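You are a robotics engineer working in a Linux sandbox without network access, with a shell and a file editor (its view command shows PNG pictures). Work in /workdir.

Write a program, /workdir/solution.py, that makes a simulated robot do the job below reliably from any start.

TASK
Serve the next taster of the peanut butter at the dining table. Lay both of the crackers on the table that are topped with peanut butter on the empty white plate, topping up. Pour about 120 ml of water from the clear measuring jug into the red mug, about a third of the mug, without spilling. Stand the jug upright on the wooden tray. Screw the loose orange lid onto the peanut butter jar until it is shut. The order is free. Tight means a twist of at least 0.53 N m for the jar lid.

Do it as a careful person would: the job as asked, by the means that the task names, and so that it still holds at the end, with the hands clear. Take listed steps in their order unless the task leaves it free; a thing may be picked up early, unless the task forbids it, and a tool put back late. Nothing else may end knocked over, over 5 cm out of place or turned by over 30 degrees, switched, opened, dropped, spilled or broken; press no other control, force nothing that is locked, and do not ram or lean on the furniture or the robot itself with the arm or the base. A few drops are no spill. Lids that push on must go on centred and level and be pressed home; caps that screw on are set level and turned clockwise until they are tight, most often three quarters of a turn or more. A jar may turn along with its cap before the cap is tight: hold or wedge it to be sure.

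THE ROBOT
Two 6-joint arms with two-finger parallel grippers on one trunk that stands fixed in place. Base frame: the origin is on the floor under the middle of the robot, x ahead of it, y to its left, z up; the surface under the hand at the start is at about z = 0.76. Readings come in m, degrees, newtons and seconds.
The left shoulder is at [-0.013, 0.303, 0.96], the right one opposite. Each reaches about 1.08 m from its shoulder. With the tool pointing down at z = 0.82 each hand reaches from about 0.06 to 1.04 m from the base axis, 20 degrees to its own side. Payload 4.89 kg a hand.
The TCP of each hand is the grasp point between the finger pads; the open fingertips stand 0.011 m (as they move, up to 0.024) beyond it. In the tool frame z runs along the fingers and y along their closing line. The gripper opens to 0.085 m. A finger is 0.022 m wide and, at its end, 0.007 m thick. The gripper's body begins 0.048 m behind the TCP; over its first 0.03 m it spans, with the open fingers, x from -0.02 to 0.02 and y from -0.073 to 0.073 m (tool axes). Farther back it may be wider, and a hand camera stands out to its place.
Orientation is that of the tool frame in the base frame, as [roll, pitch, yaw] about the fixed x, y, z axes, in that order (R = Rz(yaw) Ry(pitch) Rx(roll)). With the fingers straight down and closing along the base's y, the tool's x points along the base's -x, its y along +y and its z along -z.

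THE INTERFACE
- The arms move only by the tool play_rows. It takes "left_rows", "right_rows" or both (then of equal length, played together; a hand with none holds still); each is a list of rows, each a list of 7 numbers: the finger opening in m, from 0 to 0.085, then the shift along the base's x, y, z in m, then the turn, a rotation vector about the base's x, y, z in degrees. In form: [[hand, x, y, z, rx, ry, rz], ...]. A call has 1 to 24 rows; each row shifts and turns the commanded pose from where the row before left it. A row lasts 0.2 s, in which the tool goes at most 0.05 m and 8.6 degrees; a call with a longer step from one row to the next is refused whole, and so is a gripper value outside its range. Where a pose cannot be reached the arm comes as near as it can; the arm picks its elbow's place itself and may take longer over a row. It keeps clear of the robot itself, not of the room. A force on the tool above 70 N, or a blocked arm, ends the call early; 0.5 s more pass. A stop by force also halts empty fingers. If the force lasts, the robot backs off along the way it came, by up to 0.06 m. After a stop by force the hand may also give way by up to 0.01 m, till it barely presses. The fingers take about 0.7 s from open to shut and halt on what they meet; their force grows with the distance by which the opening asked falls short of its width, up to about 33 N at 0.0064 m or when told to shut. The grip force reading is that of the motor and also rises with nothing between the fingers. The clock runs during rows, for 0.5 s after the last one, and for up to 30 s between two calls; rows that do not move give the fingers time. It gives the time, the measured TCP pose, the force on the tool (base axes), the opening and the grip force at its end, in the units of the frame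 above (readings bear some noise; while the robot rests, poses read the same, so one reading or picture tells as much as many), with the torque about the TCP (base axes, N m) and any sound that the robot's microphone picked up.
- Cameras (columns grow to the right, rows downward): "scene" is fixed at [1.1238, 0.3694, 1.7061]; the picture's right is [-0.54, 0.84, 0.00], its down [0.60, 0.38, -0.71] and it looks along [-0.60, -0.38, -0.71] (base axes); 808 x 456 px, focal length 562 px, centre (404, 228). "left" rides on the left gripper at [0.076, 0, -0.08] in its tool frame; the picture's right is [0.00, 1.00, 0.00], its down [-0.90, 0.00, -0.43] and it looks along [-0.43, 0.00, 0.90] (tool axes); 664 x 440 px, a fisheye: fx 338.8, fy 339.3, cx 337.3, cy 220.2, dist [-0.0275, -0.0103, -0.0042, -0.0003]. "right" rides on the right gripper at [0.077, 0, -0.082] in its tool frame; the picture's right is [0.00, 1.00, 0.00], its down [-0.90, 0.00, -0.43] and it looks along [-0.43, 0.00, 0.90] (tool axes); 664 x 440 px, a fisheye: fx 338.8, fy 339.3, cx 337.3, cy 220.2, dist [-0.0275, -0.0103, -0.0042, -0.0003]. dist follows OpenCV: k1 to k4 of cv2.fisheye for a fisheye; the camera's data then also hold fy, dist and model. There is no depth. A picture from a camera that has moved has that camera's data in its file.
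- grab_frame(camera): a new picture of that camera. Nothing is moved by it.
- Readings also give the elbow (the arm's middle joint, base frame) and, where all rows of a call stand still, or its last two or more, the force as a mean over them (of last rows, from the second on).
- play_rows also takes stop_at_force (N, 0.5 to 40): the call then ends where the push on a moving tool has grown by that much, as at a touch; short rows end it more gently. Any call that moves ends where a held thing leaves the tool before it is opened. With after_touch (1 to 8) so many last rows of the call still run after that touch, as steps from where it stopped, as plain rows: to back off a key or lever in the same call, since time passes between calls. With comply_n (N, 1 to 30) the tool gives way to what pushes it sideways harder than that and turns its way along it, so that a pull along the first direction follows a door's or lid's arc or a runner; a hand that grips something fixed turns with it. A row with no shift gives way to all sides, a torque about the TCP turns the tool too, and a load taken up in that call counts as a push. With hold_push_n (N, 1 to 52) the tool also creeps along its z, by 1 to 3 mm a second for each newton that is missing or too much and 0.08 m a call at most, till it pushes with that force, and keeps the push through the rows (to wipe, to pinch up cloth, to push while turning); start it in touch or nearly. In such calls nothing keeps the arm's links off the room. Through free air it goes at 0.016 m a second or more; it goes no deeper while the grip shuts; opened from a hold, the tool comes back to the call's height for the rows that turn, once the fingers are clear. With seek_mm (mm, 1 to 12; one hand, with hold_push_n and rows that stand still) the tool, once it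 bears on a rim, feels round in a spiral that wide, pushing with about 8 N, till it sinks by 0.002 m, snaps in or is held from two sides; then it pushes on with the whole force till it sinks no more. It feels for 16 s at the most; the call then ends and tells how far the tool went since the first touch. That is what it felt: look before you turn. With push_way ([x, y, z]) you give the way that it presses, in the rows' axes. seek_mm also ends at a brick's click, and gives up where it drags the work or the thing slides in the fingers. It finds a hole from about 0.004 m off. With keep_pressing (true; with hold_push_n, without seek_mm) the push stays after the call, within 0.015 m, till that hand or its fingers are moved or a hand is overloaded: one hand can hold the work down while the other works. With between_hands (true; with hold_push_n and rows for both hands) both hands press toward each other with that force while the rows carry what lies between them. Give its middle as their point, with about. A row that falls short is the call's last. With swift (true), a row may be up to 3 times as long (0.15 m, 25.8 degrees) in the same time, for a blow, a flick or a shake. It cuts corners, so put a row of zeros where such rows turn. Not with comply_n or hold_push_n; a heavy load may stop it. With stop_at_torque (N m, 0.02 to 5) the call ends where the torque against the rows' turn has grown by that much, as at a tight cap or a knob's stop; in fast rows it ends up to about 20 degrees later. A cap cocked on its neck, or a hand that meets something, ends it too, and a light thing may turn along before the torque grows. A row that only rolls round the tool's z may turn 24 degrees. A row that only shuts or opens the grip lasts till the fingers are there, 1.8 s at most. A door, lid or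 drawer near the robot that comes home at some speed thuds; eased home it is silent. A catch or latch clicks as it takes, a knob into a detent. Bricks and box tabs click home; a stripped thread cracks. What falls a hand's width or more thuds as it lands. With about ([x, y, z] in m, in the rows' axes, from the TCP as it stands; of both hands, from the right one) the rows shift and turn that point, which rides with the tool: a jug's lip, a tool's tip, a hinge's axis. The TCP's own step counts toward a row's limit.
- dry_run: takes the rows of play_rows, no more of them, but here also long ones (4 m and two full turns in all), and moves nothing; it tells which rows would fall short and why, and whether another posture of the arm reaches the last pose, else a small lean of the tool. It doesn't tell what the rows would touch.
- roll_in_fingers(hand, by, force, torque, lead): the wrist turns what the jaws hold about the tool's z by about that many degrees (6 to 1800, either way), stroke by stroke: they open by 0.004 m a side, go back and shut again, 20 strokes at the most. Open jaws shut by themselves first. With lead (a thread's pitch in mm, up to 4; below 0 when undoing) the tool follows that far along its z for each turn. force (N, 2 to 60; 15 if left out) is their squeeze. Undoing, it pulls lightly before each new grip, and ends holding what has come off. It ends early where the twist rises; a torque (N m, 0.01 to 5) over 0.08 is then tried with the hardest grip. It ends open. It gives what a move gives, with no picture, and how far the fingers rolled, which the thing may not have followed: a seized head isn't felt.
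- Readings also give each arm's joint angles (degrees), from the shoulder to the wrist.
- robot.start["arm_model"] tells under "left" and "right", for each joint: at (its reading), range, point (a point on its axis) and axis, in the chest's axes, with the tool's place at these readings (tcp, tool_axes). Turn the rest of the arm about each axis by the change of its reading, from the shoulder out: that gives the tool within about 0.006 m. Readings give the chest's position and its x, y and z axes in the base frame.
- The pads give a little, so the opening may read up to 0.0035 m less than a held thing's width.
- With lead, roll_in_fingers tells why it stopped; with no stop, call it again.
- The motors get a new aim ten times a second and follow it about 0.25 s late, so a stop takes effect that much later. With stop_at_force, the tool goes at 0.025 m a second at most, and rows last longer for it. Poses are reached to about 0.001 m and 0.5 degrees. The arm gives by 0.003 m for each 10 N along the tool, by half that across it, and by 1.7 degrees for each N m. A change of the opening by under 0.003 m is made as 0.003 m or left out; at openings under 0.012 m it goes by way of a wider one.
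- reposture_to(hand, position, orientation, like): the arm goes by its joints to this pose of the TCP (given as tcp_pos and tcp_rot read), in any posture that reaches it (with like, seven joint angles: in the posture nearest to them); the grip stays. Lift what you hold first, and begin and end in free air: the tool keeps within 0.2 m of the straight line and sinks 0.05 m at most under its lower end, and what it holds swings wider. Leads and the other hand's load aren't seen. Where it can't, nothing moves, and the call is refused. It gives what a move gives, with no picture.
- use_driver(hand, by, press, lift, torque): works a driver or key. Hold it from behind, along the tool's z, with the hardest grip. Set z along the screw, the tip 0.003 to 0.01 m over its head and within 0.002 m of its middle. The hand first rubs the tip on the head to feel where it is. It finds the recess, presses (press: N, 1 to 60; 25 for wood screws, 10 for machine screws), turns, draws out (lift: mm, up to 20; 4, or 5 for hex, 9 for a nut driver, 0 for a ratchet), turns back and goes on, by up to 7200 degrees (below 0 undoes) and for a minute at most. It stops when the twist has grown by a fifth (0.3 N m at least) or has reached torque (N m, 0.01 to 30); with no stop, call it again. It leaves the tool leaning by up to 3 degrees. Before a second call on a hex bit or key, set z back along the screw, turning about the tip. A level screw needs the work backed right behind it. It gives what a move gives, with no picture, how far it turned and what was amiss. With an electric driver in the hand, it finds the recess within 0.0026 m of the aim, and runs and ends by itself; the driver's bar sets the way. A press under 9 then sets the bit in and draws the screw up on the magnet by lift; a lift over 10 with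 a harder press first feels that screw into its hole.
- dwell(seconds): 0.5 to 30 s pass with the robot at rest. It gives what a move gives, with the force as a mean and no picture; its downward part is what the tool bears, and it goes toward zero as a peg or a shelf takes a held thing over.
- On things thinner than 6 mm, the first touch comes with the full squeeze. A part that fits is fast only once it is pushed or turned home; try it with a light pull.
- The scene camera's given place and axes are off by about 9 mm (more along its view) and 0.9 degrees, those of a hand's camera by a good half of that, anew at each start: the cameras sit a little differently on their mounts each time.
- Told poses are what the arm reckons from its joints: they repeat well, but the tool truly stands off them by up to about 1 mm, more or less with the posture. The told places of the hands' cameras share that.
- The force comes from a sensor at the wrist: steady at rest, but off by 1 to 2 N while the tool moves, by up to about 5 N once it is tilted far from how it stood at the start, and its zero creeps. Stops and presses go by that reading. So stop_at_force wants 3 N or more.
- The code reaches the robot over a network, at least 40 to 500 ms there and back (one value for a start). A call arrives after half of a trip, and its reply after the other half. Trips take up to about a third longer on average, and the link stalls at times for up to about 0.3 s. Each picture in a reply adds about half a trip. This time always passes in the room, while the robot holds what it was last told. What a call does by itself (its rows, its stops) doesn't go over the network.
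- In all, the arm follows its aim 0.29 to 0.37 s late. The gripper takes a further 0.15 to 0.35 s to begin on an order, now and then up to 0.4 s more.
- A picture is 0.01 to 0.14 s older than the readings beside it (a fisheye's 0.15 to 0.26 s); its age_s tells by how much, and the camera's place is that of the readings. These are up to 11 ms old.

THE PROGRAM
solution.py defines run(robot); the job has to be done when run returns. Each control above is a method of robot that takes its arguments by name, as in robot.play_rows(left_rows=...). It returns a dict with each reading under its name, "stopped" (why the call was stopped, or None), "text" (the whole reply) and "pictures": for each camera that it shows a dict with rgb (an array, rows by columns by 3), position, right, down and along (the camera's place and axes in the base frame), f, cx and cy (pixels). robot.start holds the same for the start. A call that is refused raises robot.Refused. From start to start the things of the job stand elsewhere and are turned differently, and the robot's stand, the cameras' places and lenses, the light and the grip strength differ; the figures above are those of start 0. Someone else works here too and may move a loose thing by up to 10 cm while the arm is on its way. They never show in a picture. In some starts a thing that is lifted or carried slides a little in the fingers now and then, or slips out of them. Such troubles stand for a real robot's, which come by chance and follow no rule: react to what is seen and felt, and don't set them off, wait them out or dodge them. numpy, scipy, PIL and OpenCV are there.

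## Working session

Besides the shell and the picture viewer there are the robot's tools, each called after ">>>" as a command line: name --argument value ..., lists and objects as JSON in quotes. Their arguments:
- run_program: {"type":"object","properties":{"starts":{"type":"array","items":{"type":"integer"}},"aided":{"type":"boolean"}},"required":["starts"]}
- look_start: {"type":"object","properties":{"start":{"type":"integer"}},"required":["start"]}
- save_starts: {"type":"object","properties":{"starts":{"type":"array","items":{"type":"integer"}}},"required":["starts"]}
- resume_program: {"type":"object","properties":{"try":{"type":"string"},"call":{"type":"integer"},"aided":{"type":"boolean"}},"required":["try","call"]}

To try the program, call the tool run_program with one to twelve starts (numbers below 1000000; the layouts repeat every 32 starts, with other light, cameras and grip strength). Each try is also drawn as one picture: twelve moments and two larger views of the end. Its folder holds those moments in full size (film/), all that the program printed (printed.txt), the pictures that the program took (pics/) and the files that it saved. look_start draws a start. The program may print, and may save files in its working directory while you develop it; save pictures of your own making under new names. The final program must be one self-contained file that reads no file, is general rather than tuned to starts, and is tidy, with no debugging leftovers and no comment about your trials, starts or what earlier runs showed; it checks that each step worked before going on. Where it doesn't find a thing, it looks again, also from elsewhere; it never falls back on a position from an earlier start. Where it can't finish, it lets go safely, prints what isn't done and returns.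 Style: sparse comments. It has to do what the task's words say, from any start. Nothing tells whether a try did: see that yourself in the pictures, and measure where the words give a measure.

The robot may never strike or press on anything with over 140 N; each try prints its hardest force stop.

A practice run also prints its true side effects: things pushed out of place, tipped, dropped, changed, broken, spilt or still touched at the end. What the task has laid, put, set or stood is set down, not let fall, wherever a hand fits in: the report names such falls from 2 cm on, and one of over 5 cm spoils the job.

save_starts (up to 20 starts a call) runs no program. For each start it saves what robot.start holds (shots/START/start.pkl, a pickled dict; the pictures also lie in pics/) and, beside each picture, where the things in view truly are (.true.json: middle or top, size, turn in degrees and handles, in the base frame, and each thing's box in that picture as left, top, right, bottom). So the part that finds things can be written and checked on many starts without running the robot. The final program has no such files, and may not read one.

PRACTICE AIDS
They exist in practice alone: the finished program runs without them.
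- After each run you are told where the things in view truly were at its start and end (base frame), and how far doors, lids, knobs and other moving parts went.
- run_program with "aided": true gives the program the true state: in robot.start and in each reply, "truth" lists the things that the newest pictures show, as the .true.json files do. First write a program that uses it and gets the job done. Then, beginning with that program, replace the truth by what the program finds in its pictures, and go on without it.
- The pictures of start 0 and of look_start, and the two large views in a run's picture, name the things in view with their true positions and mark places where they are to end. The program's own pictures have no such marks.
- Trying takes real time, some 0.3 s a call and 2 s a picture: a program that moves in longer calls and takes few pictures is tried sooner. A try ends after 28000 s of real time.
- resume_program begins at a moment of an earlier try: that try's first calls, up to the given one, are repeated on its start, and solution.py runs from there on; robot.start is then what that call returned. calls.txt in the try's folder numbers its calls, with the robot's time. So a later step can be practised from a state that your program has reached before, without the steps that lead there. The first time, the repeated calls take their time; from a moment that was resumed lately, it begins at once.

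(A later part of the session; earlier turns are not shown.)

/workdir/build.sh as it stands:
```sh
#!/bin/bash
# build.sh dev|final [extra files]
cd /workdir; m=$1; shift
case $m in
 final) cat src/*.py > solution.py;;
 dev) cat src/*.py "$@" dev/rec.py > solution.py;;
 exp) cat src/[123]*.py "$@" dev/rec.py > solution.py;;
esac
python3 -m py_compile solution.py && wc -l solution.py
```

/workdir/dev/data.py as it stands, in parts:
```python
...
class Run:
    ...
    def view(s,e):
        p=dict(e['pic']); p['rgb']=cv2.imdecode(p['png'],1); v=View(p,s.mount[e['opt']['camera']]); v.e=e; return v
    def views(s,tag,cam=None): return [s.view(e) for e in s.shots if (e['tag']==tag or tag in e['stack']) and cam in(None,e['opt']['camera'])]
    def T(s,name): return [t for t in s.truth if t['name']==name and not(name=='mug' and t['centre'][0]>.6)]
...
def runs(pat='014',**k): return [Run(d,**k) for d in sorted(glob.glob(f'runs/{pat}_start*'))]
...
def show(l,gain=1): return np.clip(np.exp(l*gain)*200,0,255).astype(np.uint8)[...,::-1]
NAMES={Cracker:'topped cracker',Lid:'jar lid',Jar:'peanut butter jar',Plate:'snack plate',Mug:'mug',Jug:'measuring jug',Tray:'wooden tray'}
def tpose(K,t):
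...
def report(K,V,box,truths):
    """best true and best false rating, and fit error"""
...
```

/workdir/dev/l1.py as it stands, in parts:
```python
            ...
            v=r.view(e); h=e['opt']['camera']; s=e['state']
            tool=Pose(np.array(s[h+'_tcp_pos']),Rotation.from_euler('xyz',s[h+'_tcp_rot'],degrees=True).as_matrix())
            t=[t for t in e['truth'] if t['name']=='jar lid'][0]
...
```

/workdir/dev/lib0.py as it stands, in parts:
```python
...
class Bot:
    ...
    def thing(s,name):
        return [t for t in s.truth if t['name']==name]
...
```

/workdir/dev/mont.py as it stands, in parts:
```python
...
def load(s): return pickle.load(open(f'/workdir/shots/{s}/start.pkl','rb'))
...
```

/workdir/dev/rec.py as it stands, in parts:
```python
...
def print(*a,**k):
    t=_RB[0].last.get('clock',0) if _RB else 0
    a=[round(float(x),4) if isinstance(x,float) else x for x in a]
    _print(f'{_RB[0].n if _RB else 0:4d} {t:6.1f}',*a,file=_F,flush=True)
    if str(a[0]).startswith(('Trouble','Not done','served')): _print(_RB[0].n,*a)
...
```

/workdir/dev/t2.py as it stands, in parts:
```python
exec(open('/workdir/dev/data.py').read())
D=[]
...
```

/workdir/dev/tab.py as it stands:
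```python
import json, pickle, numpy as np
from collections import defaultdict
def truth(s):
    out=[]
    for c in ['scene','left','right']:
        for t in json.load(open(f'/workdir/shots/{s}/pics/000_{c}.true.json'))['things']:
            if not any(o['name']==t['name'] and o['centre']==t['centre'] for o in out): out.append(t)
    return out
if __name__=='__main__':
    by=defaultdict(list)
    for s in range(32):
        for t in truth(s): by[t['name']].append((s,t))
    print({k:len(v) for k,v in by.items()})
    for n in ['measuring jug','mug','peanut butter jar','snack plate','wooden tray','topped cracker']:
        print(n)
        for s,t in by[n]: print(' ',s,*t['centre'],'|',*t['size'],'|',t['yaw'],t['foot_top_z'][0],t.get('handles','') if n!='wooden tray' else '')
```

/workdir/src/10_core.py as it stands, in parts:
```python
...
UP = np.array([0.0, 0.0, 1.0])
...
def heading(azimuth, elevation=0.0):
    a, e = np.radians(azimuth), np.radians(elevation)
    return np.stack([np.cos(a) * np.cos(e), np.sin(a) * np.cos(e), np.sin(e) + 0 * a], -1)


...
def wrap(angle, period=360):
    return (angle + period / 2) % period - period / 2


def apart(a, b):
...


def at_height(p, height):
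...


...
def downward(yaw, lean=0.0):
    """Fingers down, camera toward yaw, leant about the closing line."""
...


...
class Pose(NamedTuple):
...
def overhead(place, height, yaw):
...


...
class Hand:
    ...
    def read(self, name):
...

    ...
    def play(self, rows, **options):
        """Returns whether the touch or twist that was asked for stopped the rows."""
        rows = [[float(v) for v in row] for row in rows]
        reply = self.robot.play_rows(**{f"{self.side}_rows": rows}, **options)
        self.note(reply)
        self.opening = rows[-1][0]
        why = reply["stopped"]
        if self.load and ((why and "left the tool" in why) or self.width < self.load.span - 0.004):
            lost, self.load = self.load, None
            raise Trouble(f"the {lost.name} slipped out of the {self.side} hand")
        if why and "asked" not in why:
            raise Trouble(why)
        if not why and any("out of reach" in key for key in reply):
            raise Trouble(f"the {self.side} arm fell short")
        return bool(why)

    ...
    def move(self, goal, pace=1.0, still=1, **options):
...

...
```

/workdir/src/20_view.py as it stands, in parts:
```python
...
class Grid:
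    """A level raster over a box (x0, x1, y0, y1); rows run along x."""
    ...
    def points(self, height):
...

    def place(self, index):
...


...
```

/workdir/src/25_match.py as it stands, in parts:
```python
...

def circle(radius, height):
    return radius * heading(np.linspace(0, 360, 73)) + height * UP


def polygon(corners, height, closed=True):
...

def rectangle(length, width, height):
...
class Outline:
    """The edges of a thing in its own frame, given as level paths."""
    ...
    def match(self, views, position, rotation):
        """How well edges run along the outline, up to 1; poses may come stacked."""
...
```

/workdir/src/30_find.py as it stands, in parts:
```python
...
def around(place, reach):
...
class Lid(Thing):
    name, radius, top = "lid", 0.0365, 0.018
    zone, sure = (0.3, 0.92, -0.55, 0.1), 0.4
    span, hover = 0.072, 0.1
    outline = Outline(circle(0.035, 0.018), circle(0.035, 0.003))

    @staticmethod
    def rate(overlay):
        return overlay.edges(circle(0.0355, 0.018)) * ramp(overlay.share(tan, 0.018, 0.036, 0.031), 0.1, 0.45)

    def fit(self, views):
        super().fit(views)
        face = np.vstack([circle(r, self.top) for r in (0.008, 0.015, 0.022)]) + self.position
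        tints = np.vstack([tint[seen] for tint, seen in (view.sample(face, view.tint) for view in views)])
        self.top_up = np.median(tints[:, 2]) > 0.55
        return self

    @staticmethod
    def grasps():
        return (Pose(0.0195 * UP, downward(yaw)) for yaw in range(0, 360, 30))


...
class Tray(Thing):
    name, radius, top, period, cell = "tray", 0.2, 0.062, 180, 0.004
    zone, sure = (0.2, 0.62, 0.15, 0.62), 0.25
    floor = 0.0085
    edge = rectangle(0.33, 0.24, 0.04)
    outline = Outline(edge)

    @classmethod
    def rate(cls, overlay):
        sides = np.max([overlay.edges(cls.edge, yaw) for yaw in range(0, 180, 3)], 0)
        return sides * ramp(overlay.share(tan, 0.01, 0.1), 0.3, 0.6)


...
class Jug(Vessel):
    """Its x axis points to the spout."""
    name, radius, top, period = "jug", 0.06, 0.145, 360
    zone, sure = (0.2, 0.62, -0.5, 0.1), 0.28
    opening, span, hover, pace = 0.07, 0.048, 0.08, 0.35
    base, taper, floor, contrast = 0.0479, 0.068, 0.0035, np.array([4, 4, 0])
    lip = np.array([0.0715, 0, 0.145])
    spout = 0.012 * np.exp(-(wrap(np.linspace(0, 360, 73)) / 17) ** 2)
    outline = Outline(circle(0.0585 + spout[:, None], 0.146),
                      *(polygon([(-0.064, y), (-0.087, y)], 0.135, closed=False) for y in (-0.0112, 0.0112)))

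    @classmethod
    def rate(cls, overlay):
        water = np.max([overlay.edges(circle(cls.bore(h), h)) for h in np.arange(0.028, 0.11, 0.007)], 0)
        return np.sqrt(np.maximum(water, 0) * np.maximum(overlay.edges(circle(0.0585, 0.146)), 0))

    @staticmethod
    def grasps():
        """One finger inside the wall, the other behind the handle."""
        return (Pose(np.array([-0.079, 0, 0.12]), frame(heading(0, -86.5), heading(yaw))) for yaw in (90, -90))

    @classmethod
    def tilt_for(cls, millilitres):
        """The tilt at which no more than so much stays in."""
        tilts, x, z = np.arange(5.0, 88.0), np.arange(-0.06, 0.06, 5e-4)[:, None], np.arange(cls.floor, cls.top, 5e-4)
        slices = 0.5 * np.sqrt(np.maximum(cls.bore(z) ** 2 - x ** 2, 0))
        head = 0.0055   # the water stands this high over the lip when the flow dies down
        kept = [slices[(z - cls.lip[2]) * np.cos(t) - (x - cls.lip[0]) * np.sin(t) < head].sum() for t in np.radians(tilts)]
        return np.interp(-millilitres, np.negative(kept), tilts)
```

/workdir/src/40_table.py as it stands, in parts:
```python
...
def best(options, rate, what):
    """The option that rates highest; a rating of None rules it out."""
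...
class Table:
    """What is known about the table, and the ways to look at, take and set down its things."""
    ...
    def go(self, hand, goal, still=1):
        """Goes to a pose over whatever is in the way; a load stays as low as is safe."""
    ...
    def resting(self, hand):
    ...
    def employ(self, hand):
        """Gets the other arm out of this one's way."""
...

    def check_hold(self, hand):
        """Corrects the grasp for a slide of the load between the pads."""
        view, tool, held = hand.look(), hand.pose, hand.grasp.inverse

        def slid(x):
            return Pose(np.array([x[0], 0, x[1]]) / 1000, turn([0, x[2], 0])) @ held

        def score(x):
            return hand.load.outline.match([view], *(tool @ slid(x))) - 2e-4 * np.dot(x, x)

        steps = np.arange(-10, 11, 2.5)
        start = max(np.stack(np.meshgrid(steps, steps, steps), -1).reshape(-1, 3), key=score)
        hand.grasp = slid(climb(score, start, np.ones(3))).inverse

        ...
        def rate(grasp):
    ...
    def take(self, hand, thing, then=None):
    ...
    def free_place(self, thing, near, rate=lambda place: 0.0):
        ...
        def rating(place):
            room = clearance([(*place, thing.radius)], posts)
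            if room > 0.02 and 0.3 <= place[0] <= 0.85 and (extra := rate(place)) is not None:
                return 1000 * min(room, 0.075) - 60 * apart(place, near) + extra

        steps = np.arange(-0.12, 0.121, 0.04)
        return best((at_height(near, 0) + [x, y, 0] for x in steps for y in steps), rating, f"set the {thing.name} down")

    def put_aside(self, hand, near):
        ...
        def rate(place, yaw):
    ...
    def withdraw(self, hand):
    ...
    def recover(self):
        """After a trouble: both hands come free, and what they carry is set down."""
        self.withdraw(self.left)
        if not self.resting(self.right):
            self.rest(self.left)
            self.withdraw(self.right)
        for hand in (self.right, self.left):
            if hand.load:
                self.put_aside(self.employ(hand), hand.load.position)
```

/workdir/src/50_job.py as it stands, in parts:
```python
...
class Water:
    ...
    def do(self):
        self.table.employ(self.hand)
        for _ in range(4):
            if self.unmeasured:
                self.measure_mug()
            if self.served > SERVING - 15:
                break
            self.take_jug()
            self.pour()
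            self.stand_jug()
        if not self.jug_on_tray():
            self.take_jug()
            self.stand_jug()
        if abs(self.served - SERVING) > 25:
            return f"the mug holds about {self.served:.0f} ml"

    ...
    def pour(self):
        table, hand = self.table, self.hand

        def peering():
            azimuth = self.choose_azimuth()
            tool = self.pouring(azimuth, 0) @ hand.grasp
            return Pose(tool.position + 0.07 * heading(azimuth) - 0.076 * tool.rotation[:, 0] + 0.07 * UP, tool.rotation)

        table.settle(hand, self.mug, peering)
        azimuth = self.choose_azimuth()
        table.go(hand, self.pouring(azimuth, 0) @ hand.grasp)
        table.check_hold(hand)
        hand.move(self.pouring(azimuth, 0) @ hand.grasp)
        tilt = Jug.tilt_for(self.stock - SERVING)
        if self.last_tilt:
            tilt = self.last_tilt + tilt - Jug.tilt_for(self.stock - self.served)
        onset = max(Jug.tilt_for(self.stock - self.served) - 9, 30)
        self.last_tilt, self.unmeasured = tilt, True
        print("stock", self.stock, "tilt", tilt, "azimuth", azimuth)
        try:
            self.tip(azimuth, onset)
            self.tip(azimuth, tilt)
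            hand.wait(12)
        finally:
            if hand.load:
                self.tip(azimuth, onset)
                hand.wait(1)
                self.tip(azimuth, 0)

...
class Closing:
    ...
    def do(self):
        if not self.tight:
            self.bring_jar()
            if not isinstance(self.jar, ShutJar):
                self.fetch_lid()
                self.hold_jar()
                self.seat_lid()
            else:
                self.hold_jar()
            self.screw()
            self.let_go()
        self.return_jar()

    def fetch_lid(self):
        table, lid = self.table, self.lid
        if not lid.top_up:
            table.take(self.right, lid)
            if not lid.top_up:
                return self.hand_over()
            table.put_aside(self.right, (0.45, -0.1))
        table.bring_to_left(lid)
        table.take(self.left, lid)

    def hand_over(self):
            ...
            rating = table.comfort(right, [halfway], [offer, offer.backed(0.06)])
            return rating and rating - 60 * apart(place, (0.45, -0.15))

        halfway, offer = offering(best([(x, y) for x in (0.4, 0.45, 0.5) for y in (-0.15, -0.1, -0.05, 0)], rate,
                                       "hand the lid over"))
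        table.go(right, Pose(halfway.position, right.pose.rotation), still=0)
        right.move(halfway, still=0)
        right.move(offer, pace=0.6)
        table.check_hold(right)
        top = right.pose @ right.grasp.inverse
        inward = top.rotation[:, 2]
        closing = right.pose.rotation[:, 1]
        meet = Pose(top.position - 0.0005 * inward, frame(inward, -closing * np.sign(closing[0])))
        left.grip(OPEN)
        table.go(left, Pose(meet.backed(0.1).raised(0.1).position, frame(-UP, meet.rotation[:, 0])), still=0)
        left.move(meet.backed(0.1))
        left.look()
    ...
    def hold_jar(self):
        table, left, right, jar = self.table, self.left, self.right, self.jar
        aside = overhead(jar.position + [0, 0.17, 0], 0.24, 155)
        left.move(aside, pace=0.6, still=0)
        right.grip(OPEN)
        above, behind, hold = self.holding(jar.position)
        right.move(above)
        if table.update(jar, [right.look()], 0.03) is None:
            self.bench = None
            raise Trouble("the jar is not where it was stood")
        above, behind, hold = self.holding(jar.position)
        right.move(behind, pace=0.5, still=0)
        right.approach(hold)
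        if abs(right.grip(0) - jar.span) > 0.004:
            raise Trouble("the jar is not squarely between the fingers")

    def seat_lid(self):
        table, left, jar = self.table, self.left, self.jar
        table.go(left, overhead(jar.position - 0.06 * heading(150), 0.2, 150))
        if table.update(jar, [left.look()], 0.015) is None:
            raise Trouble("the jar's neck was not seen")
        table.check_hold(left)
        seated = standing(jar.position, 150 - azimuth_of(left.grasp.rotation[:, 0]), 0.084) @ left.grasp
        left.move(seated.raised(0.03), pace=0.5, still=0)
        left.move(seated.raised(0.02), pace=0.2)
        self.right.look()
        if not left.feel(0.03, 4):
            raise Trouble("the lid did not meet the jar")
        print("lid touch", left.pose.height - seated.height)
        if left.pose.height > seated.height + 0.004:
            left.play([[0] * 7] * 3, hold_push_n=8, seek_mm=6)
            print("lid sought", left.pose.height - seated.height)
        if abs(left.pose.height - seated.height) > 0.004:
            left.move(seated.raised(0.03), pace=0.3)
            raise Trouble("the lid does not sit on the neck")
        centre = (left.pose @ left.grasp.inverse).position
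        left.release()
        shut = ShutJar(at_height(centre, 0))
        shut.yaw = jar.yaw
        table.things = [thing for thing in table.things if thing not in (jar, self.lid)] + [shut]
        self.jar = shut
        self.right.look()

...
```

```bash
cd /workdir; python3 - <<'E'
import re
def sub(f,a,b,n=1):
    s=open(f).read(); assert s.count(a)>=1,(f,a); open(f,'w').write(s.replace(a,b) if n==0 else s.replace(a,b,n))
sub('src/10_core.py','''        if why and "asked" not in why:''','''        if why and "asked" not in why and "seek_mm" not in options:''')
sub('src/25_match.py','''def circle(radius, height):
    return radius * heading(np.linspace(0, 360, 73)) + height * UP
''','''def circle(radius, height, span=360):
    return radius * heading(np.arange(-span / 2, span / 2 + 1, 5)) + height * UP
''')
sub('src/30_find.py','''    spout = 0.012 * np.exp(-(wrap(np.linspace(0, 360, 73)) / 17) ** 2)''','''    spout = 0.012 * np.exp(-(np.arange(-180, 181, 5) / 17) ** 2)''')
sub('src/30_find.py','''    outline = Outline(circle(0.035, 0.018), circle(0.035, 0.003))
''','''    outline = Outline(circle(0.035, 0.018), circle(0.035, 0.003))
    held = Outline(circle(0.0361, 0.0178), circle(0.0361, 0.0003, 110))    # seen from its x axis
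''')
sub('src/30_find.py','''    edge = rectangle(0.33, 0.24, 0.04)
    outline = Outline(edge)
''','''    edge = rectangle(0.335, 0.24, 0.045)
    outline = Outline(*(polygon([(-0.16, y), (0.16, y)], 0.042, closed=False) for y in (-0.124, -0.115, 0.115, 0.124)),
                      *(polygon([(x, -0.1), (x, 0.1)], 0.057, closed=False) for x in (-0.169, -0.16, 0.16, 0.169)))
''')
sub('src/40_table.py','''    def check_hold(self, hand):''','''    def check_hold(self, hand, outline):''')
sub('src/40_table.py','''hand.load.outline.match([view]''','''outline.match([view]''')
sub('src/40_table.py','''            if room > 0.02 and 0.3 <= place[0] <= 0.85 and (extra := rate(place)) is not None:
                return 1000 * min(room, 0.075) - 60 * apart(place, near) + extra

        steps = np.arange(-0.12, 0.121, 0.04)
        return best((at_height(near, 0) + [x, y, 0] for x in steps for y in steps), rating, f"set the {thing.name} down")
''','''            if room > 0.02 and (extra := rate(place)) is not None:
                return 1000 * min(room, 0.075) - 60 * apart(place, near) + extra

        places = sorted(Grid(BARE, 0.04).points(0).reshape(-1, 3), key=lambda place: apart(place, near))
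        return best(places[:60], rating, f"set the {thing.name} down")
''')
sub('src/40_table.py','''STAND =''','''BARE = (0.3, 0.56, -0.43, 0.2)      # only things of the job stand here
STAND =''')
sub('src/40_table.py','''        self.withdraw(self.left)
        if not self.resting(self.right):''','''        loaded = [(hand, hand.load.position) for hand in (self.right, self.left) if hand.load]
        self.withdraw(self.left)
        if not self.resting(self.right):''')
sub('src/40_table.py','''        for hand in (self.right, self.left):
            if hand.load:
                self.put_aside(self.employ(hand), hand.load.position)''','''        for hand, place in loaded:
            self.put_aside(self.employ(hand), place)''')
sub('src/50_job.py','table.check_hold(hand)','table.check_hold(hand, Jug.outline)')
sub('src/50_job.py','table.check_hold(right)','table.check_hold(right, Lid.held)')
sub('src/50_job.py','table.check_hold(left)','table.check_hold(left, Lid.held)')
sub('src/50_job.py','''            table.take(self.right, lid)
            if not lid.top_up:''','''            self.take_lid(self.right)
            if not lid.top_up:''')
sub('src/50_job.py','''        table.take(self.left, lid)
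''','''        self.take_lid(self.left)

    def take_lid(self, hand):
        self.table.take(hand, self.lid)
        hand.grasp = Pose(hand.grasp.position, downward(0))
''')
sub('src/50_job.py','''        aside = overhead(jar.position + [0, 0.17, 0], 0.24, 155)
        left.move(aside, pace=0.6, still=0)
''','''        table.go(left, overhead(jar.position + [0, 0.17, 0], 0.24, 155), still=0)
''')
E
cat > dev/l2.py <<'E'
exec(open('/workdir/dev/data.py').read())
exec(open('/workdir/src/40_table.py').read())
class H: pass
for r in runs(sys.argv[1]):
    for e in r.shots:
        if 'check_hold' in e['stack'] and ('hand_over' in e['stack'] or 'seat_lid' in e['stack']):
            v=r.view(e); h=e['opt']['camera']; s=e['state']
            tool=Pose(np.array(s[h+'_tcp_pos']),Rotation.from_euler('xyz',s[h+'_tcp_rot'],degrees=True).as_matrix())
            t=[t for t in e['truth'] if t['name']=='jar lid'][0]
            loc=(np.array(t['centre'])-tool.position)@tool.rotation
            o=H(); o.look=lambda:v; o.pose=tool; o.grasp=Pose(.0195*UP,downward(0)); Table.check_hold(None,o,Lid.held)
            g=o.grasp.inverse; c=g.position+g.rotation[:,2]*.009
            print(r.name,h,'true',(loc*1e3).round(1),'err',((c-loc)*1e3).round(1),'tilt',np.degrees(g.rotation[0,2]).round(1),Lid.held.match([v],*(tool@g)).round(2))
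    t=r.T('wooden tray')[0]
    print(report(Tray,r.views('survey'),Tray.zone,[t]),[report(Tray,[v],around(t['centre'],.13),[t]) for v in r.views('stand_jug')])
E
python3 dev/l2.py 015
```

```text
0 right true [ 0.3 -0.2  9.7] err [-0.5  0.2  0. ] tilt -1.4 0.91
0 left true [ 0.2 -0.6  5.6] err [-0.7  0.6  0.4] tilt 2.4 0.87
0.77(-0,1,0°) f0.08 ['0.31(-8,5,-0°) f0.00']
1 right true [-0.8  0.1  9.2] err [-1.3 -0.1  2.1] tilt -0.5 0.9
1 left true [-1.2  0.5  9.2] err [-0.1 -0.5  0.2] tilt 1.7 0.86
0.75(1,0,-0°) f0.04 ['0.32(-1,1,-1°) f0.00', '0.32(3,-3,-1°) f0.00']
```

```bash
cd /workdir; ./build.sh dev; OMP_NUM_THREADS=1 timeout 500 python3 dev/fake3.py 2 3 | tail -5
```

```text
1542 solution.py
> 2 time 116 calls 52 pics 19 cpu 1 jar 0.0 0 gap (0.1, 'left', array([ 0.41, -0.2 ,  1.01]), ['settle', 'go', 'move', 'sweep'])
> 3 time 103 calls 49 pics 19 cpu 1 jar 0.0 0 gap (0.115, 'left', array([ 0.48, -0.09,  1.03]), ['settle', 'go', 'move', 'sweep'])
Traceback (most recent call last):
  File "/workdir/dev/fake3.py", line 92, in <module>
    try: run(F)
         ~~~^^^
  File "src/50_job.py", line 377, in run
    amiss = attempt(table, step, robot.Refused)
  File "src/50_job.py", line 359, in attempt
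    return step()
  File "src/50_job.py", line 25, in do
    self.pour()
    ~~~~~~~~~^^
  File "src/50_job.py", line 72, in pour
    table.check_hold(hand, Jug.outline)
    ~~~~~~~~~~~~~~~~^^^^^^^^^^^^^^^^^^^
TypeError: <lambda>() takes 2 positional arguments but 3 were given
Traceback (most recent call last):
  File "/workdir/dev/fake3.py", line 92, in <module>
    try: run(F)
         ~~~^^^
  File "src/50_job.py", line 377, in run
    amiss = attempt(table, step, robot.Refused)
  File "src/50_job.py", line 359, in attempt
    return step()
  File "src/50_job.py", line 25, in do
    self.pour()
    ~~~~~~~~~^^
  File "src/50_job.py", line 72, in pour
    table.check_hold(hand, Jug.outline)
    ~~~~~~~~~~~~~~~~^^^^^^^^^^^^^^^^^^^
TypeError: <lambda>() takes 2 positional arguments but 3 were given
```

>>> run_program --starts '[2,3,4,5,6,7]' --aided true

```text
start 2: the program ran to its end; ended at 560 s after 298 calls; force stops 0; side effects: none; picture: runs/016_start2/film.png
truly, at the start (base frame, m): topped cracker middle [0.506, -0.384, 0.762], turned -168.0 degrees; snack plate middle [0.62, -0.13, 0.77], turned 180.0 degrees; topped cracker middle [0.507, -0.283, 0.762], turned -48.0 degrees; measuring jug middle [0.327, -0.265, 0.832], turned 59.0 degrees; mug middle [0.301, 0.04, 0.807], turned 31.0 degrees; wooden tray middle [0.438, 0.353, 0.791], turned -95.0 degrees; peanut butter jar middle [0.621, -0.447, 0.808], turned -141.0 degrees; pine cone middle [0.629, -0.759, 0.943], turned -160.0 degrees; pepper shaker cap middle [0.603, -0.732, 0.864], turned 180.0 degrees; brew button middle [0.82, -0.712, 1.02], slid to -0.0 (shut 0.0, open 0.002); salt shaker cap middle [0.663, -0.732, 0.864], turned 180.0 degrees; mini pumpkin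 middle [0.39, -0.778, 0.957], turned -160.0 degrees; painted pumpkin middle [0.592, -0.868, 0.983], turned 180.0 degrees; vinegar cruet cap middle [0.604, -0.792, 0.864], turned 180.0 degrees; frozen button middle [0.442, -0.724, 0.837], slid to -0.0 (shut 0.0, open 0.002); oil cruet cap middle [0.665, -0.792, 0.864], turned 180.0 degrees
truly, at the end (base frame, m): topped cracker middle [0.588, -0.129, 0.768], turned 180.0 degrees; snack plate middle [0.62, -0.13, 0.77], turned 180.0 degrees; topped cracker middle [0.655, -0.131, 0.768], turned 0.0 degrees; measuring jug middle [0.447, 0.36, 0.841], turned -61.0 degrees; mug middle [0.301, 0.04, 0.807], turned 31.0 degrees; wooden tray middle [0.438, 0.353, 0.791], turned -95.0 degrees; peanut butter jar middle [0.619, -0.45, 0.808], turned -147.0 degrees; jar lid middle [0.619, -0.45, 0.85], turned -88.0 degrees; brew button middle [0.82, -0.712, 1.02], slid to -0.0 (shut 0.0, open 0.002); pine cone middle [0.629, -0.759, 0.943], turned -160.0 degrees; tasting card middle [0.669, -0.369, 0.76], its own corners [[0.765, -0.321, 0.76], [0.595, -0.292, 0.76], [0.574, -0.416, 0.76], [0.743, -0.446, 0.76]], 100% lying open
truly, parts that move: brew button slides from 0 (shut) to 2 (open) mm: -0 at the start, -0 to -0 on the way, -0 at the end; frozen button slides from 0 (shut) to 2 (open) mm: -0 at the start, -0 to -0 on the way, -0 at the end; stop button slides from 0 (shut) to 2 (open) mm: -0 at the start, -0 to -0 on the way, -0 at the end; browning dial turns from 0 (shut) to 250 (open) degrees: 100 at the start, 100 to 100 on the way, 100 at the end; cancel button slides from 0 (shut) to 2 (open) mm: -0 at the start, -0 to -0 on the way, -0 at the end; reheat button slides from 0 (shut) to 2 (open) mm: -0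 at the start, -0 to -0 on the way, -0 at the end
104 served 110.0625 0.0388 0.3729

start 3: the program ran to its end; ended at 595 s after 302 calls; force stops 0; side effects: spilled 9 ml or g; something was spilt; picture: runs/016_start3/film.png
truly, at the start (base frame, m): topped cracker middle [0.499, -0.4, 0.762], turned 133.0 degrees; snack plate middle [0.62, -0.08, 0.77], turned 180.0 degrees; topped cracker middle [0.523, -0.484, 0.762], turned -170.0 degrees; measuring jug middle [0.372, -0.156, 0.832], turned -98.0 degrees; mug middle [0.323, 0.181, 0.807], turned 131.0 degrees; wooden tray middle [0.349, 0.417, 0.791], turned -177.0 degrees; peanut butter jar middle [0.639, -0.548, 0.808], turned -63.0 degrees; mini pumpkin middle [0.39, -0.728, 0.957], turned -160.0 degrees; frozen button middle [0.443, -0.674, 0.837], slid to -0.0 (shut 0.0, open 0.002); peanut butter dollop middle [0.524, -0.484, 0.768]; pine cone middle [0.629, -0.709, 0.943], turned -160.0 degrees; peanut butter dollop middle [0.498, -0.399, 0.769]; pepper shaker cap middle [0.603, -0.682, 0.864], turned 180.0 degrees; reheat button middle [0.443, -0.674, 0.813], slid to -0.0 (shut 0.0, open 0.002); browning dial middle [0.371, -0.656, 0.809], turned to 100.0 degrees (shut 0.0, open 250.0); cancel button middle [0.443, -0.674, 0.789], slid to -0.0 (shut 0.0, open 0.002)
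truly, at the end (base frame, m): topped cracker middle [0.651, -0.061, 0.768], turned -150.0 degrees; snack plate middle [0.62, -0.08, 0.77], turned -180.0 degrees; topped cracker middle [0.595, -0.096, 0.768], turned -148.0 degrees; measuring jug middle [0.343, 0.416, 0.841], turned -19.0 degrees; mug middle [0.323, 0.181, 0.807], turned 131.0 degrees; wooden tray middle [0.349, 0.417, 0.791], turned -177.0 degrees; peanut butter jar middle [0.639, -0.548, 0.808], turned -68.0 degrees; brew button middle [0.82, -0.662, 1.02], slid to -0.0 (shut 0.0, open 0.002); jar lid middle [0.639, -0.548, 0.85], turned -1.0 degrees; pine cone middle [0.629, -0.709, 0.943], turned -160.0 degrees; pepper shaker cap middle [0.603, -0.682, 0.864], turned 180.0 degrees; salt shaker cap middle [0.663, -0.682, 0.864], turned 180.0 degrees; coffee maker lid middle [0.842, -0.796, 1.103], turned to -0.0 degrees (shut 0.0, open 100.0)
truly, parts that move: frozen button slides from 0 (shut) to 2 (open) mm: -0 at the start, -0 to -0 on the way, -0 at the end; reheat button slides from 0 (shut) to 2 (open) mm: -0 at the start, -0 to -0 on the way, -0 at the end; browning dial turns from 0 (shut) to 250 (open) degrees: 100 at the start, 100 to 100 on the way, 100 at the end; cancel button slides from 0 (shut) to 2 (open) mm: -0 at the start, -0 to -0 on the way, -0 at the end; brew button slides from 0 (shut) to 2 (open) mm: -0 at the start, -0 to -0 on the way, -0 at the end; coffee maker lid turns from 0 (shut) to 100 (open) degrees: -0 at the start, -0 to -0 on the way, -0 at the end; strong button slides from 0 (shut) to 2 (open) mm: -0 at the start, -0 to -0 on the way, -0 at the end; stop button slides from 0 (shut) to 2 (open) mm: -0 at the start, -0 to -0 on the way, -0 at the end
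72 Trouble: the jug slipped out of the left hand
90 served None 0.058 0.0472

start 4: the program ran to its end; ended at 574 s after 308 calls; force stops 0; side effects: spread cracker broken; picture: runs/016_start4/film.png
truly, at the start (base frame, m): topped cracker middle [0.476, -0.163, 0.762], turned 3.0 degrees; snack plate middle [0.62, -0.08, 0.77], turned 180.0 degrees; topped cracker middle [0.525, -0.423, 0.762], turned 170.0 degrees; measuring jug middle [0.342, -0.287, 0.832], turned -164.0 degrees; mug middle [0.273, 0.074, 0.807], turned 144.0 degrees; wooden tray middle [0.369, 0.327, 0.791], turned -169.0 degrees; peanut butter jar middle [0.724, -0.505, 0.808], turned 146.0 degrees; pine cone middle [0.629, -0.709, 0.943], turned -160.0 degrees; mini pumpkin middle [0.39, -0.728, 0.957], turned -160.0 degrees; pepper shaker cap middle [0.603, -0.682, 0.864], turned 180.0 degrees; painted pumpkin middle [0.592, -0.818, 0.983], turned 180.0 degrees; salt shaker cap middle [0.663, -0.682, 0.864], turned 180.0 degrees; vinegar cruet cap middle [0.604, -0.742, 0.864], turned 180.0 degrees; silk flower bunch middle [0.374, -0.855, 1.049], turned 180.0 degrees; grinder lid middle [0.576, -0.826, 0.91], turned 180.0 degrees; frozen button middle [0.443, -0.674, 0.837], slid to -0.0 (shut 0.0, open 0.002)
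truly, at the end (base frame, m): topped cracker middle [-3.353, -6.549, -59.998], turned 6.0 degrees; snack plate middle [0.62, -0.08, 0.77], turned 180.0 degrees; topped cracker middle [0.525, -0.423, 0.762], turned 170.0 degrees; measuring jug middle [0.37, 0.325, 0.841], turned -49.0 degrees; mug middle [0.273, 0.074, 0.807], turned 144.0 degrees; wooden tray middle [0.369, 0.327, 0.791], turned -169.0 degrees; peanut butter jar middle [0.726, -0.505, 0.808], turned 136.0 degrees; brew button middle [0.82, -0.662, 1.02], slid to -0.0 (shut 0.0, open 0.002); jar lid middle [0.726, -0.505, 0.85], turned -4.0 degrees; pine cone middle [0.629, -0.709, 0.943], turned -160.0 degrees; pepper shaker cap middle [0.603, -0.682, 0.864], turned 180.0 degrees; salt shaker cap middle [0.663, -0.682, 0.864], turned 180.0 degrees; peanut butter dollop middle [0.526, -0.424, 0.768]; coffee maker lid middle [0.842, -0.797, 1.103], turned to -0.0 degrees (shut 0.0, open 100.0)
truly, parts that move: frozen button slides from 0 (shut) to 2 (open) mm: -0 at the start, -0 to -0 on the way, -0 at the end; coffee maker lid turns from 0 (shut) to 100 (open) degrees: -0 at the start, -0 to -0 on the way, -0 at the end; brew button slides from 0 (shut) to 2 (open) mm: -0 at the start, -0 to -0 on the way, -0 at the end; strong button slides from 0 (shut) to 2 (open) mm: -0 at the start, -0 to -0 on the way, -0 at the end; browning dial turns from 0 (shut) to 250 (open) degrees: 100 at the start, 100 to 100 on the way, 100 at the end; reheat button slides from 0 (shut) to 2 (open) mm: -0 at the start, -0 to -0 on the way, -0 at the end; cancel button slides from 0 (shut) to 2 (open) mm: -0 at the start, -0 to -0 on the way, -0 at the end
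101 served 145.6528 0.0488 0.4173
101 Not done: water: the mug holds about 146 ml
124 Trouble: stopped in row 3 (right hand): the held thing left the tool; the commanded pose is now the measured one
136 Trouble: the cracker is not squarely between the fingers
148 Trouble: the cracker is not squarely between the fingers
160 Trouble: the cracker is not squarely between the fingers
163 Not done: crackers: the cracker is not squarely between the fingers

start 5: the program ran to its end; ended at 589 s after 289 calls; force stops 0; side effects: none; picture: runs/016_start5/film.png
truly, at the start (base frame, m): topped cracker middle [0.611, -0.46, 0.762], turned -159.0 degrees; snack plate middle [0.67, -0.03, 0.77], turned 180.0 degrees; topped cracker middle [0.589, -0.37, 0.762], turned -165.0 degrees; measuring jug middle [0.413, -0.218, 0.832], turned 101.0 degrees; mug middle [0.377, 0.124, 0.807], turned -15.0 degrees; wooden tray middle [0.451, 0.334, 0.791], turned -6.0 degrees; peanut butter jar middle [0.887, -0.197, 0.808], turned 35.0 degrees; pine cone middle [0.679, -0.659, 0.943], turned -160.0 degrees; brew button middle [0.87, -0.612, 1.02], slid to -0.0 (shut 0.0, open 0.002); pepper shaker cap middle [0.653, -0.632, 0.864], turned 180.0 degrees; salt shaker cap middle [0.713, -0.632, 0.864], turned 180.0 degrees; stop button middle [0.896, -0.611, 1.002], slid to -0.0 (shut 0.0, open 0.002); painted pumpkin middle [0.642, -0.768, 0.983], turned 180.0 degrees; mini pumpkin middle [0.44, -0.678, 0.957], turned -160.0 degrees; vinegar cruet cap middle [0.655, -0.692, 0.864], turned 180.0 degrees; strong button middle [0.914, -0.613, 1.002], slid to -0.0 (shut 0.0, open 0.002)
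truly, at the end (base frame, m): topped cracker middle [0.656, -0.058, 0.768], turned -119.0 degrees; snack plate middle [0.67, -0.03, 0.77], turned 180.0 degrees; topped cracker middle [0.688, 0.002, 0.768], turned 150.0 degrees; measuring jug middle [0.429, 0.337, 0.841], turned -89.0 degrees; mug middle [0.377, 0.124, 0.807], turned -15.0 degrees; wooden tray middle [0.451, 0.334, 0.791], turned -6.0 degrees; peanut butter jar middle [0.887, -0.199, 0.808], turned 32.0 degrees; pine cone middle [0.679, -0.659, 0.943], turned -160.0 degrees; brew button middle [0.87, -0.612, 1.02], slid to -0.0 (shut 0.0, open 0.002); pepper shaker cap middle [0.653, -0.632, 0.864], turned 180.0 degrees; mini pumpkin middle [0.44, -0.678, 0.957], turned -160.0 degrees; salt shaker cap middle [0.713, -0.632, 0.864], turned 180.0 degrees; painted pumpkin middle [0.642, -0.768, 0.983], turned 180.0 degrees; vinegar cruet cap middle [0.655, -0.692, 0.864], turned 180.0 degrees; frozen button middle [0.493, -0.624, 0.837], slid to -0.0 (shut 0.0, open 0.002); coffee maker lid middle [0.892, -0.747, 1.103], turned to -0.0 degrees (shut 0.0, open 100.0)
truly, parts that move: brew button slides from 0 (shut) to 2 (open) mm: -0 at the start, -0 to -0 on the way, -0 at the end; stop button slides from 0 (shut) to 2 (open) mm: -0 at the start, -0 to -0 on the way, -0 at the end; strong button slides from 0 (shut) to 2 (open) mm: -0 at the start, -0 to -0 on the way, -0 at the end; coffee maker lid turns from 0 (shut) to 100 (open) degrees: -0 at the start, -0 to -0 on the way, -0 at the end; frozen button slides from 0 (shut) to 2 (open) mm: -0 at the start, -0 to -0 on the way, -0 at the end; reheat button slides from 0 (shut) to 2 (open) mm: -0 at the start, -0 to -0 on the way, -0 at the end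; browning dial turns from 0 (shut) to 250 (open) degrees: 100 at the start, 100 to 100 on the way, 100 at the end; cancel button slides from 0 (shut) to 2 (open) mm: -0 at the start, -0 to -0 on the way, -0 at the end
102 served 136.667 0.0463 0.3937
112 Trouble: the jar slipped out of the right hand

start 6: the program ran to its end; ended at 522 s after 276 calls; force stops 0; side effects: dollop on the floor; spread cracker broken; picture: runs/016_start6/film.png
truly, at the start (base frame, m): topped cracker middle [0.604, -0.506, 0.762], turned 45.0 degrees; snack plate middle [0.67, -0.08, 0.77], turned 180.0 degrees; topped cracker middle [0.539, -0.233, 0.762], turned -78.0 degrees; measuring jug middle [0.324, -0.214, 0.832], turned 117.0 degrees; mug middle [0.31, -0.004, 0.807], turned -131.0 degrees; wooden tray middle [0.434, 0.419, 0.791], turned -43.0 degrees; peanut butter jar middle [0.692, -0.386, 0.808], turned 9.0 degrees; mini pumpkin middle [0.44, -0.728, 0.957], turned -160.0 degrees; pine cone middle [0.679, -0.709, 0.943], turned -160.0 degrees; pepper shaker cap middle [0.653, -0.682, 0.864], turned 180.0 degrees; silk flower bunch middle [0.424, -0.855, 1.049], turned 180.0 degrees; painted pumpkin middle [0.642, -0.818, 0.983], turned 180.0 degrees; frozen button middle [0.493, -0.674, 0.837], slid to -0.0 (shut 0.0, open 0.002); brew button middle [0.87, -0.662, 1.02], slid to -0.0 (shut 0.0, open 0.002); salt shaker cap middle [0.713, -0.682, 0.864], turned 180.0 degrees; vinegar cruet cap middle [0.654, -0.742, 0.864], turned 180.0 degrees
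truly, at the end (base frame, m): topped cracker middle [-3.303, -6.549, -59.998], turned 45.0 degrees; snack plate middle [0.67, -0.08, 0.77], turned 180.0 degrees; topped cracker middle [0.687, -0.05, 0.768], turned -120.0 degrees; measuring jug middle [0.433, 0.427, 0.841], turned -80.0 degrees; mug middle [0.31, -0.004, 0.807], turned -131.0 degrees; wooden tray middle [0.434, 0.419, 0.791], turned -43.0 degrees; peanut butter jar middle [0.692, -0.388, 0.808], turned 8.0 degrees; jar lid middle [0.692, -0.389, 0.85], turned -144.0 degrees; pine cone middle [0.679, -0.709, 0.943], turned -160.0 degrees; pepper shaker cap middle [0.653, -0.682, 0.864], turned 180.0 degrees; salt shaker cap middle [0.713, -0.682, 0.864], turned 180.0 degrees; mini pumpkin middle [0.44, -0.728, 0.957], turned -160.0 degrees
truly, parts that move: frozen button slides from 0 (shut) to 2 (open) mm: -0 at the start, -0 to -0 on the way, -0 at the end; brew button slides from 0 (shut) to 2 (open) mm: -0 at the start, -0 to -0 on the way, -0 at the end; reheat button slides from 0 (shut) to 2 (open) mm: -0 at the start, -0 to -0 on the way, -0 at the end; browning dial turns from 0 (shut) to 250 (open) degrees: 100 at the start, 100 to 100 on the way, 100 at the end; cancel button slides from 0 (shut) to 2 (open) mm: -0 at the start, -0 to -0 on the way, -0 at the end; toaster lever slides from 0 (shut) to 60 (open) mm: -0 at the start, -0 to -0 on the way, -0 at the end
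104 served 110.0625 0.0388 0.3804
146 Trouble: stopped in row 3 (right hand): the held thing left the tool; the commanded pose is now the measured one
159 Trouble: there is no way to take the cracker with the right hand
161 Trouble: there is no way to take the cracker with the right hand
163 Trouble: there is no way to take the cracker with the right hand
165 Not done: crackers: there is no way to take the cracker with the right hand

start 7: the program ran to its end; ended at 716 s after 372 calls; force stops 0; side effects: none; picture: runs/016_start7/film.png
truly, at the start (base frame, m): topped cracker middle [0.636, -0.4, 0.762], turned 159.0 degrees; snack plate middle [0.67, -0.03, 0.77], turned 180.0 degrees; topped cracker middle [0.566, -0.208, 0.762], turned -172.0 degrees; measuring jug middle [0.341, -0.149, 0.832], turned -3.0 degrees; mug middle [0.347, 0.114, 0.807], turned -80.0 degrees; wooden tray middle [0.426, 0.371, 0.791], turned 158.0 degrees; peanut butter jar middle [0.749, -0.237, 0.808], turned -67.0 degrees; mini pumpkin middle [0.44, -0.678, 0.957], turned -160.0 degrees; pine cone middle [0.679, -0.659, 0.943], turned -160.0 degrees; frozen button middle [0.493, -0.624, 0.837], slid to -0.0 (shut 0.0, open 0.002); silk flower bunch middle [0.424, -0.805, 1.049], turned 180.0 degrees; pepper shaker cap middle [0.653, -0.632, 0.864], turned 180.0 degrees; browning dial middle [0.42, -0.607, 0.809], turned to 100.0 degrees (shut 0.0, open 250.0); reheat button middle [0.493, -0.624, 0.813], slid to -0.0 (shut 0.0, open 0.002); peanut butter dollop middle [0.635, -0.4, 0.769]; mug middle [0.735, 0.305, 0.807], turned 150.0 degrees
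truly, at the end (base frame, m): topped cracker middle [0.642, -0.048, 0.768], turned -148.0 degrees; snack plate middle [0.67, -0.03, 0.77], turned 180.0 degrees; topped cracker middle [0.7, -0.012, 0.768], turned -150.0 degrees; measuring jug middle [0.282, 0.211, 0.84], turned -128.0 degrees; mug middle [0.347, 0.113, 0.807], turned -78.0 degrees; wooden tray middle [0.426, 0.371, 0.791], turned 158.0 degrees; peanut butter jar middle [0.748, -0.236, 0.808], turned -71.0 degrees; pine cone middle [0.679, -0.659, 0.943], turned -160.0 degrees; pepper shaker cap middle [0.653, -0.632, 0.864], turned 180.0 degrees; mini pumpkin middle [0.44, -0.678, 0.957], turned -160.0 degrees; salt shaker cap middle [0.713, -0.632, 0.864], turned 180.0 degrees; jar lid middle [0.748, -0.236, 0.85], turned 1.0 degrees; painted pumpkin middle [0.642, -0.768, 0.983], turned 180.0 degrees; vinegar cruet cap middle [0.655, -0.692, 0.864], turned 180.0 degrees; frozen button middle [0.493, -0.624, 0.837], slid to -0.0 (shut 0.0, open 0.002); coffee maker lid middle [0.892, -0.747, 1.103], turned to -0.0 degrees (shut 0.0, open 100.0)
truly, parts that move: frozen button slides from 0 (shut) to 2 (open) mm: -0 at the start, -0 to -0 on the way, -0 at the end; browning dial turns from 0 (shut) to 250 (open) degrees: 100 at the start, 100 to 100 on the way, 100 at the end; reheat button slides from 0 (shut) to 2 (open) mm: -0 at the start, -0 to -0 on the way, -0 at the end; cancel button slides from 0 (shut) to 2 (open) mm: -0 at the start, -0 to -0 on the way, -0 at the end; brew button slides from 0 (shut) to 2 (open) mm: -0 at the start, -0 to -0 on the way, -0 at the end; coffee maker lid turns from 0 (shut) to 100 (open) degrees: -0 at the start, -0 to -0 on the way, -0 at the end; stop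 button slides from 0 (shut) to 2 (open) mm: -0 at the start, -0 to -0 on the way, -0 at the end; strong button slides from 0 (shut) to 2 (open) mm: -0 at the start, -0 to -0 on the way, -0 at the end
104 served 97.8273 0.0353 0.4012
111 Trouble: the jug is not squarely between the fingers
126 Trouble: the jug is not squarely between the fingers
161 Trouble: the jug slipped out of the left hand
179 served 158.3321 0.0523 0.3941
204 Trouble: the jug is no longer to be seen
206 Not done: water: the jug is no longer to be seen
```

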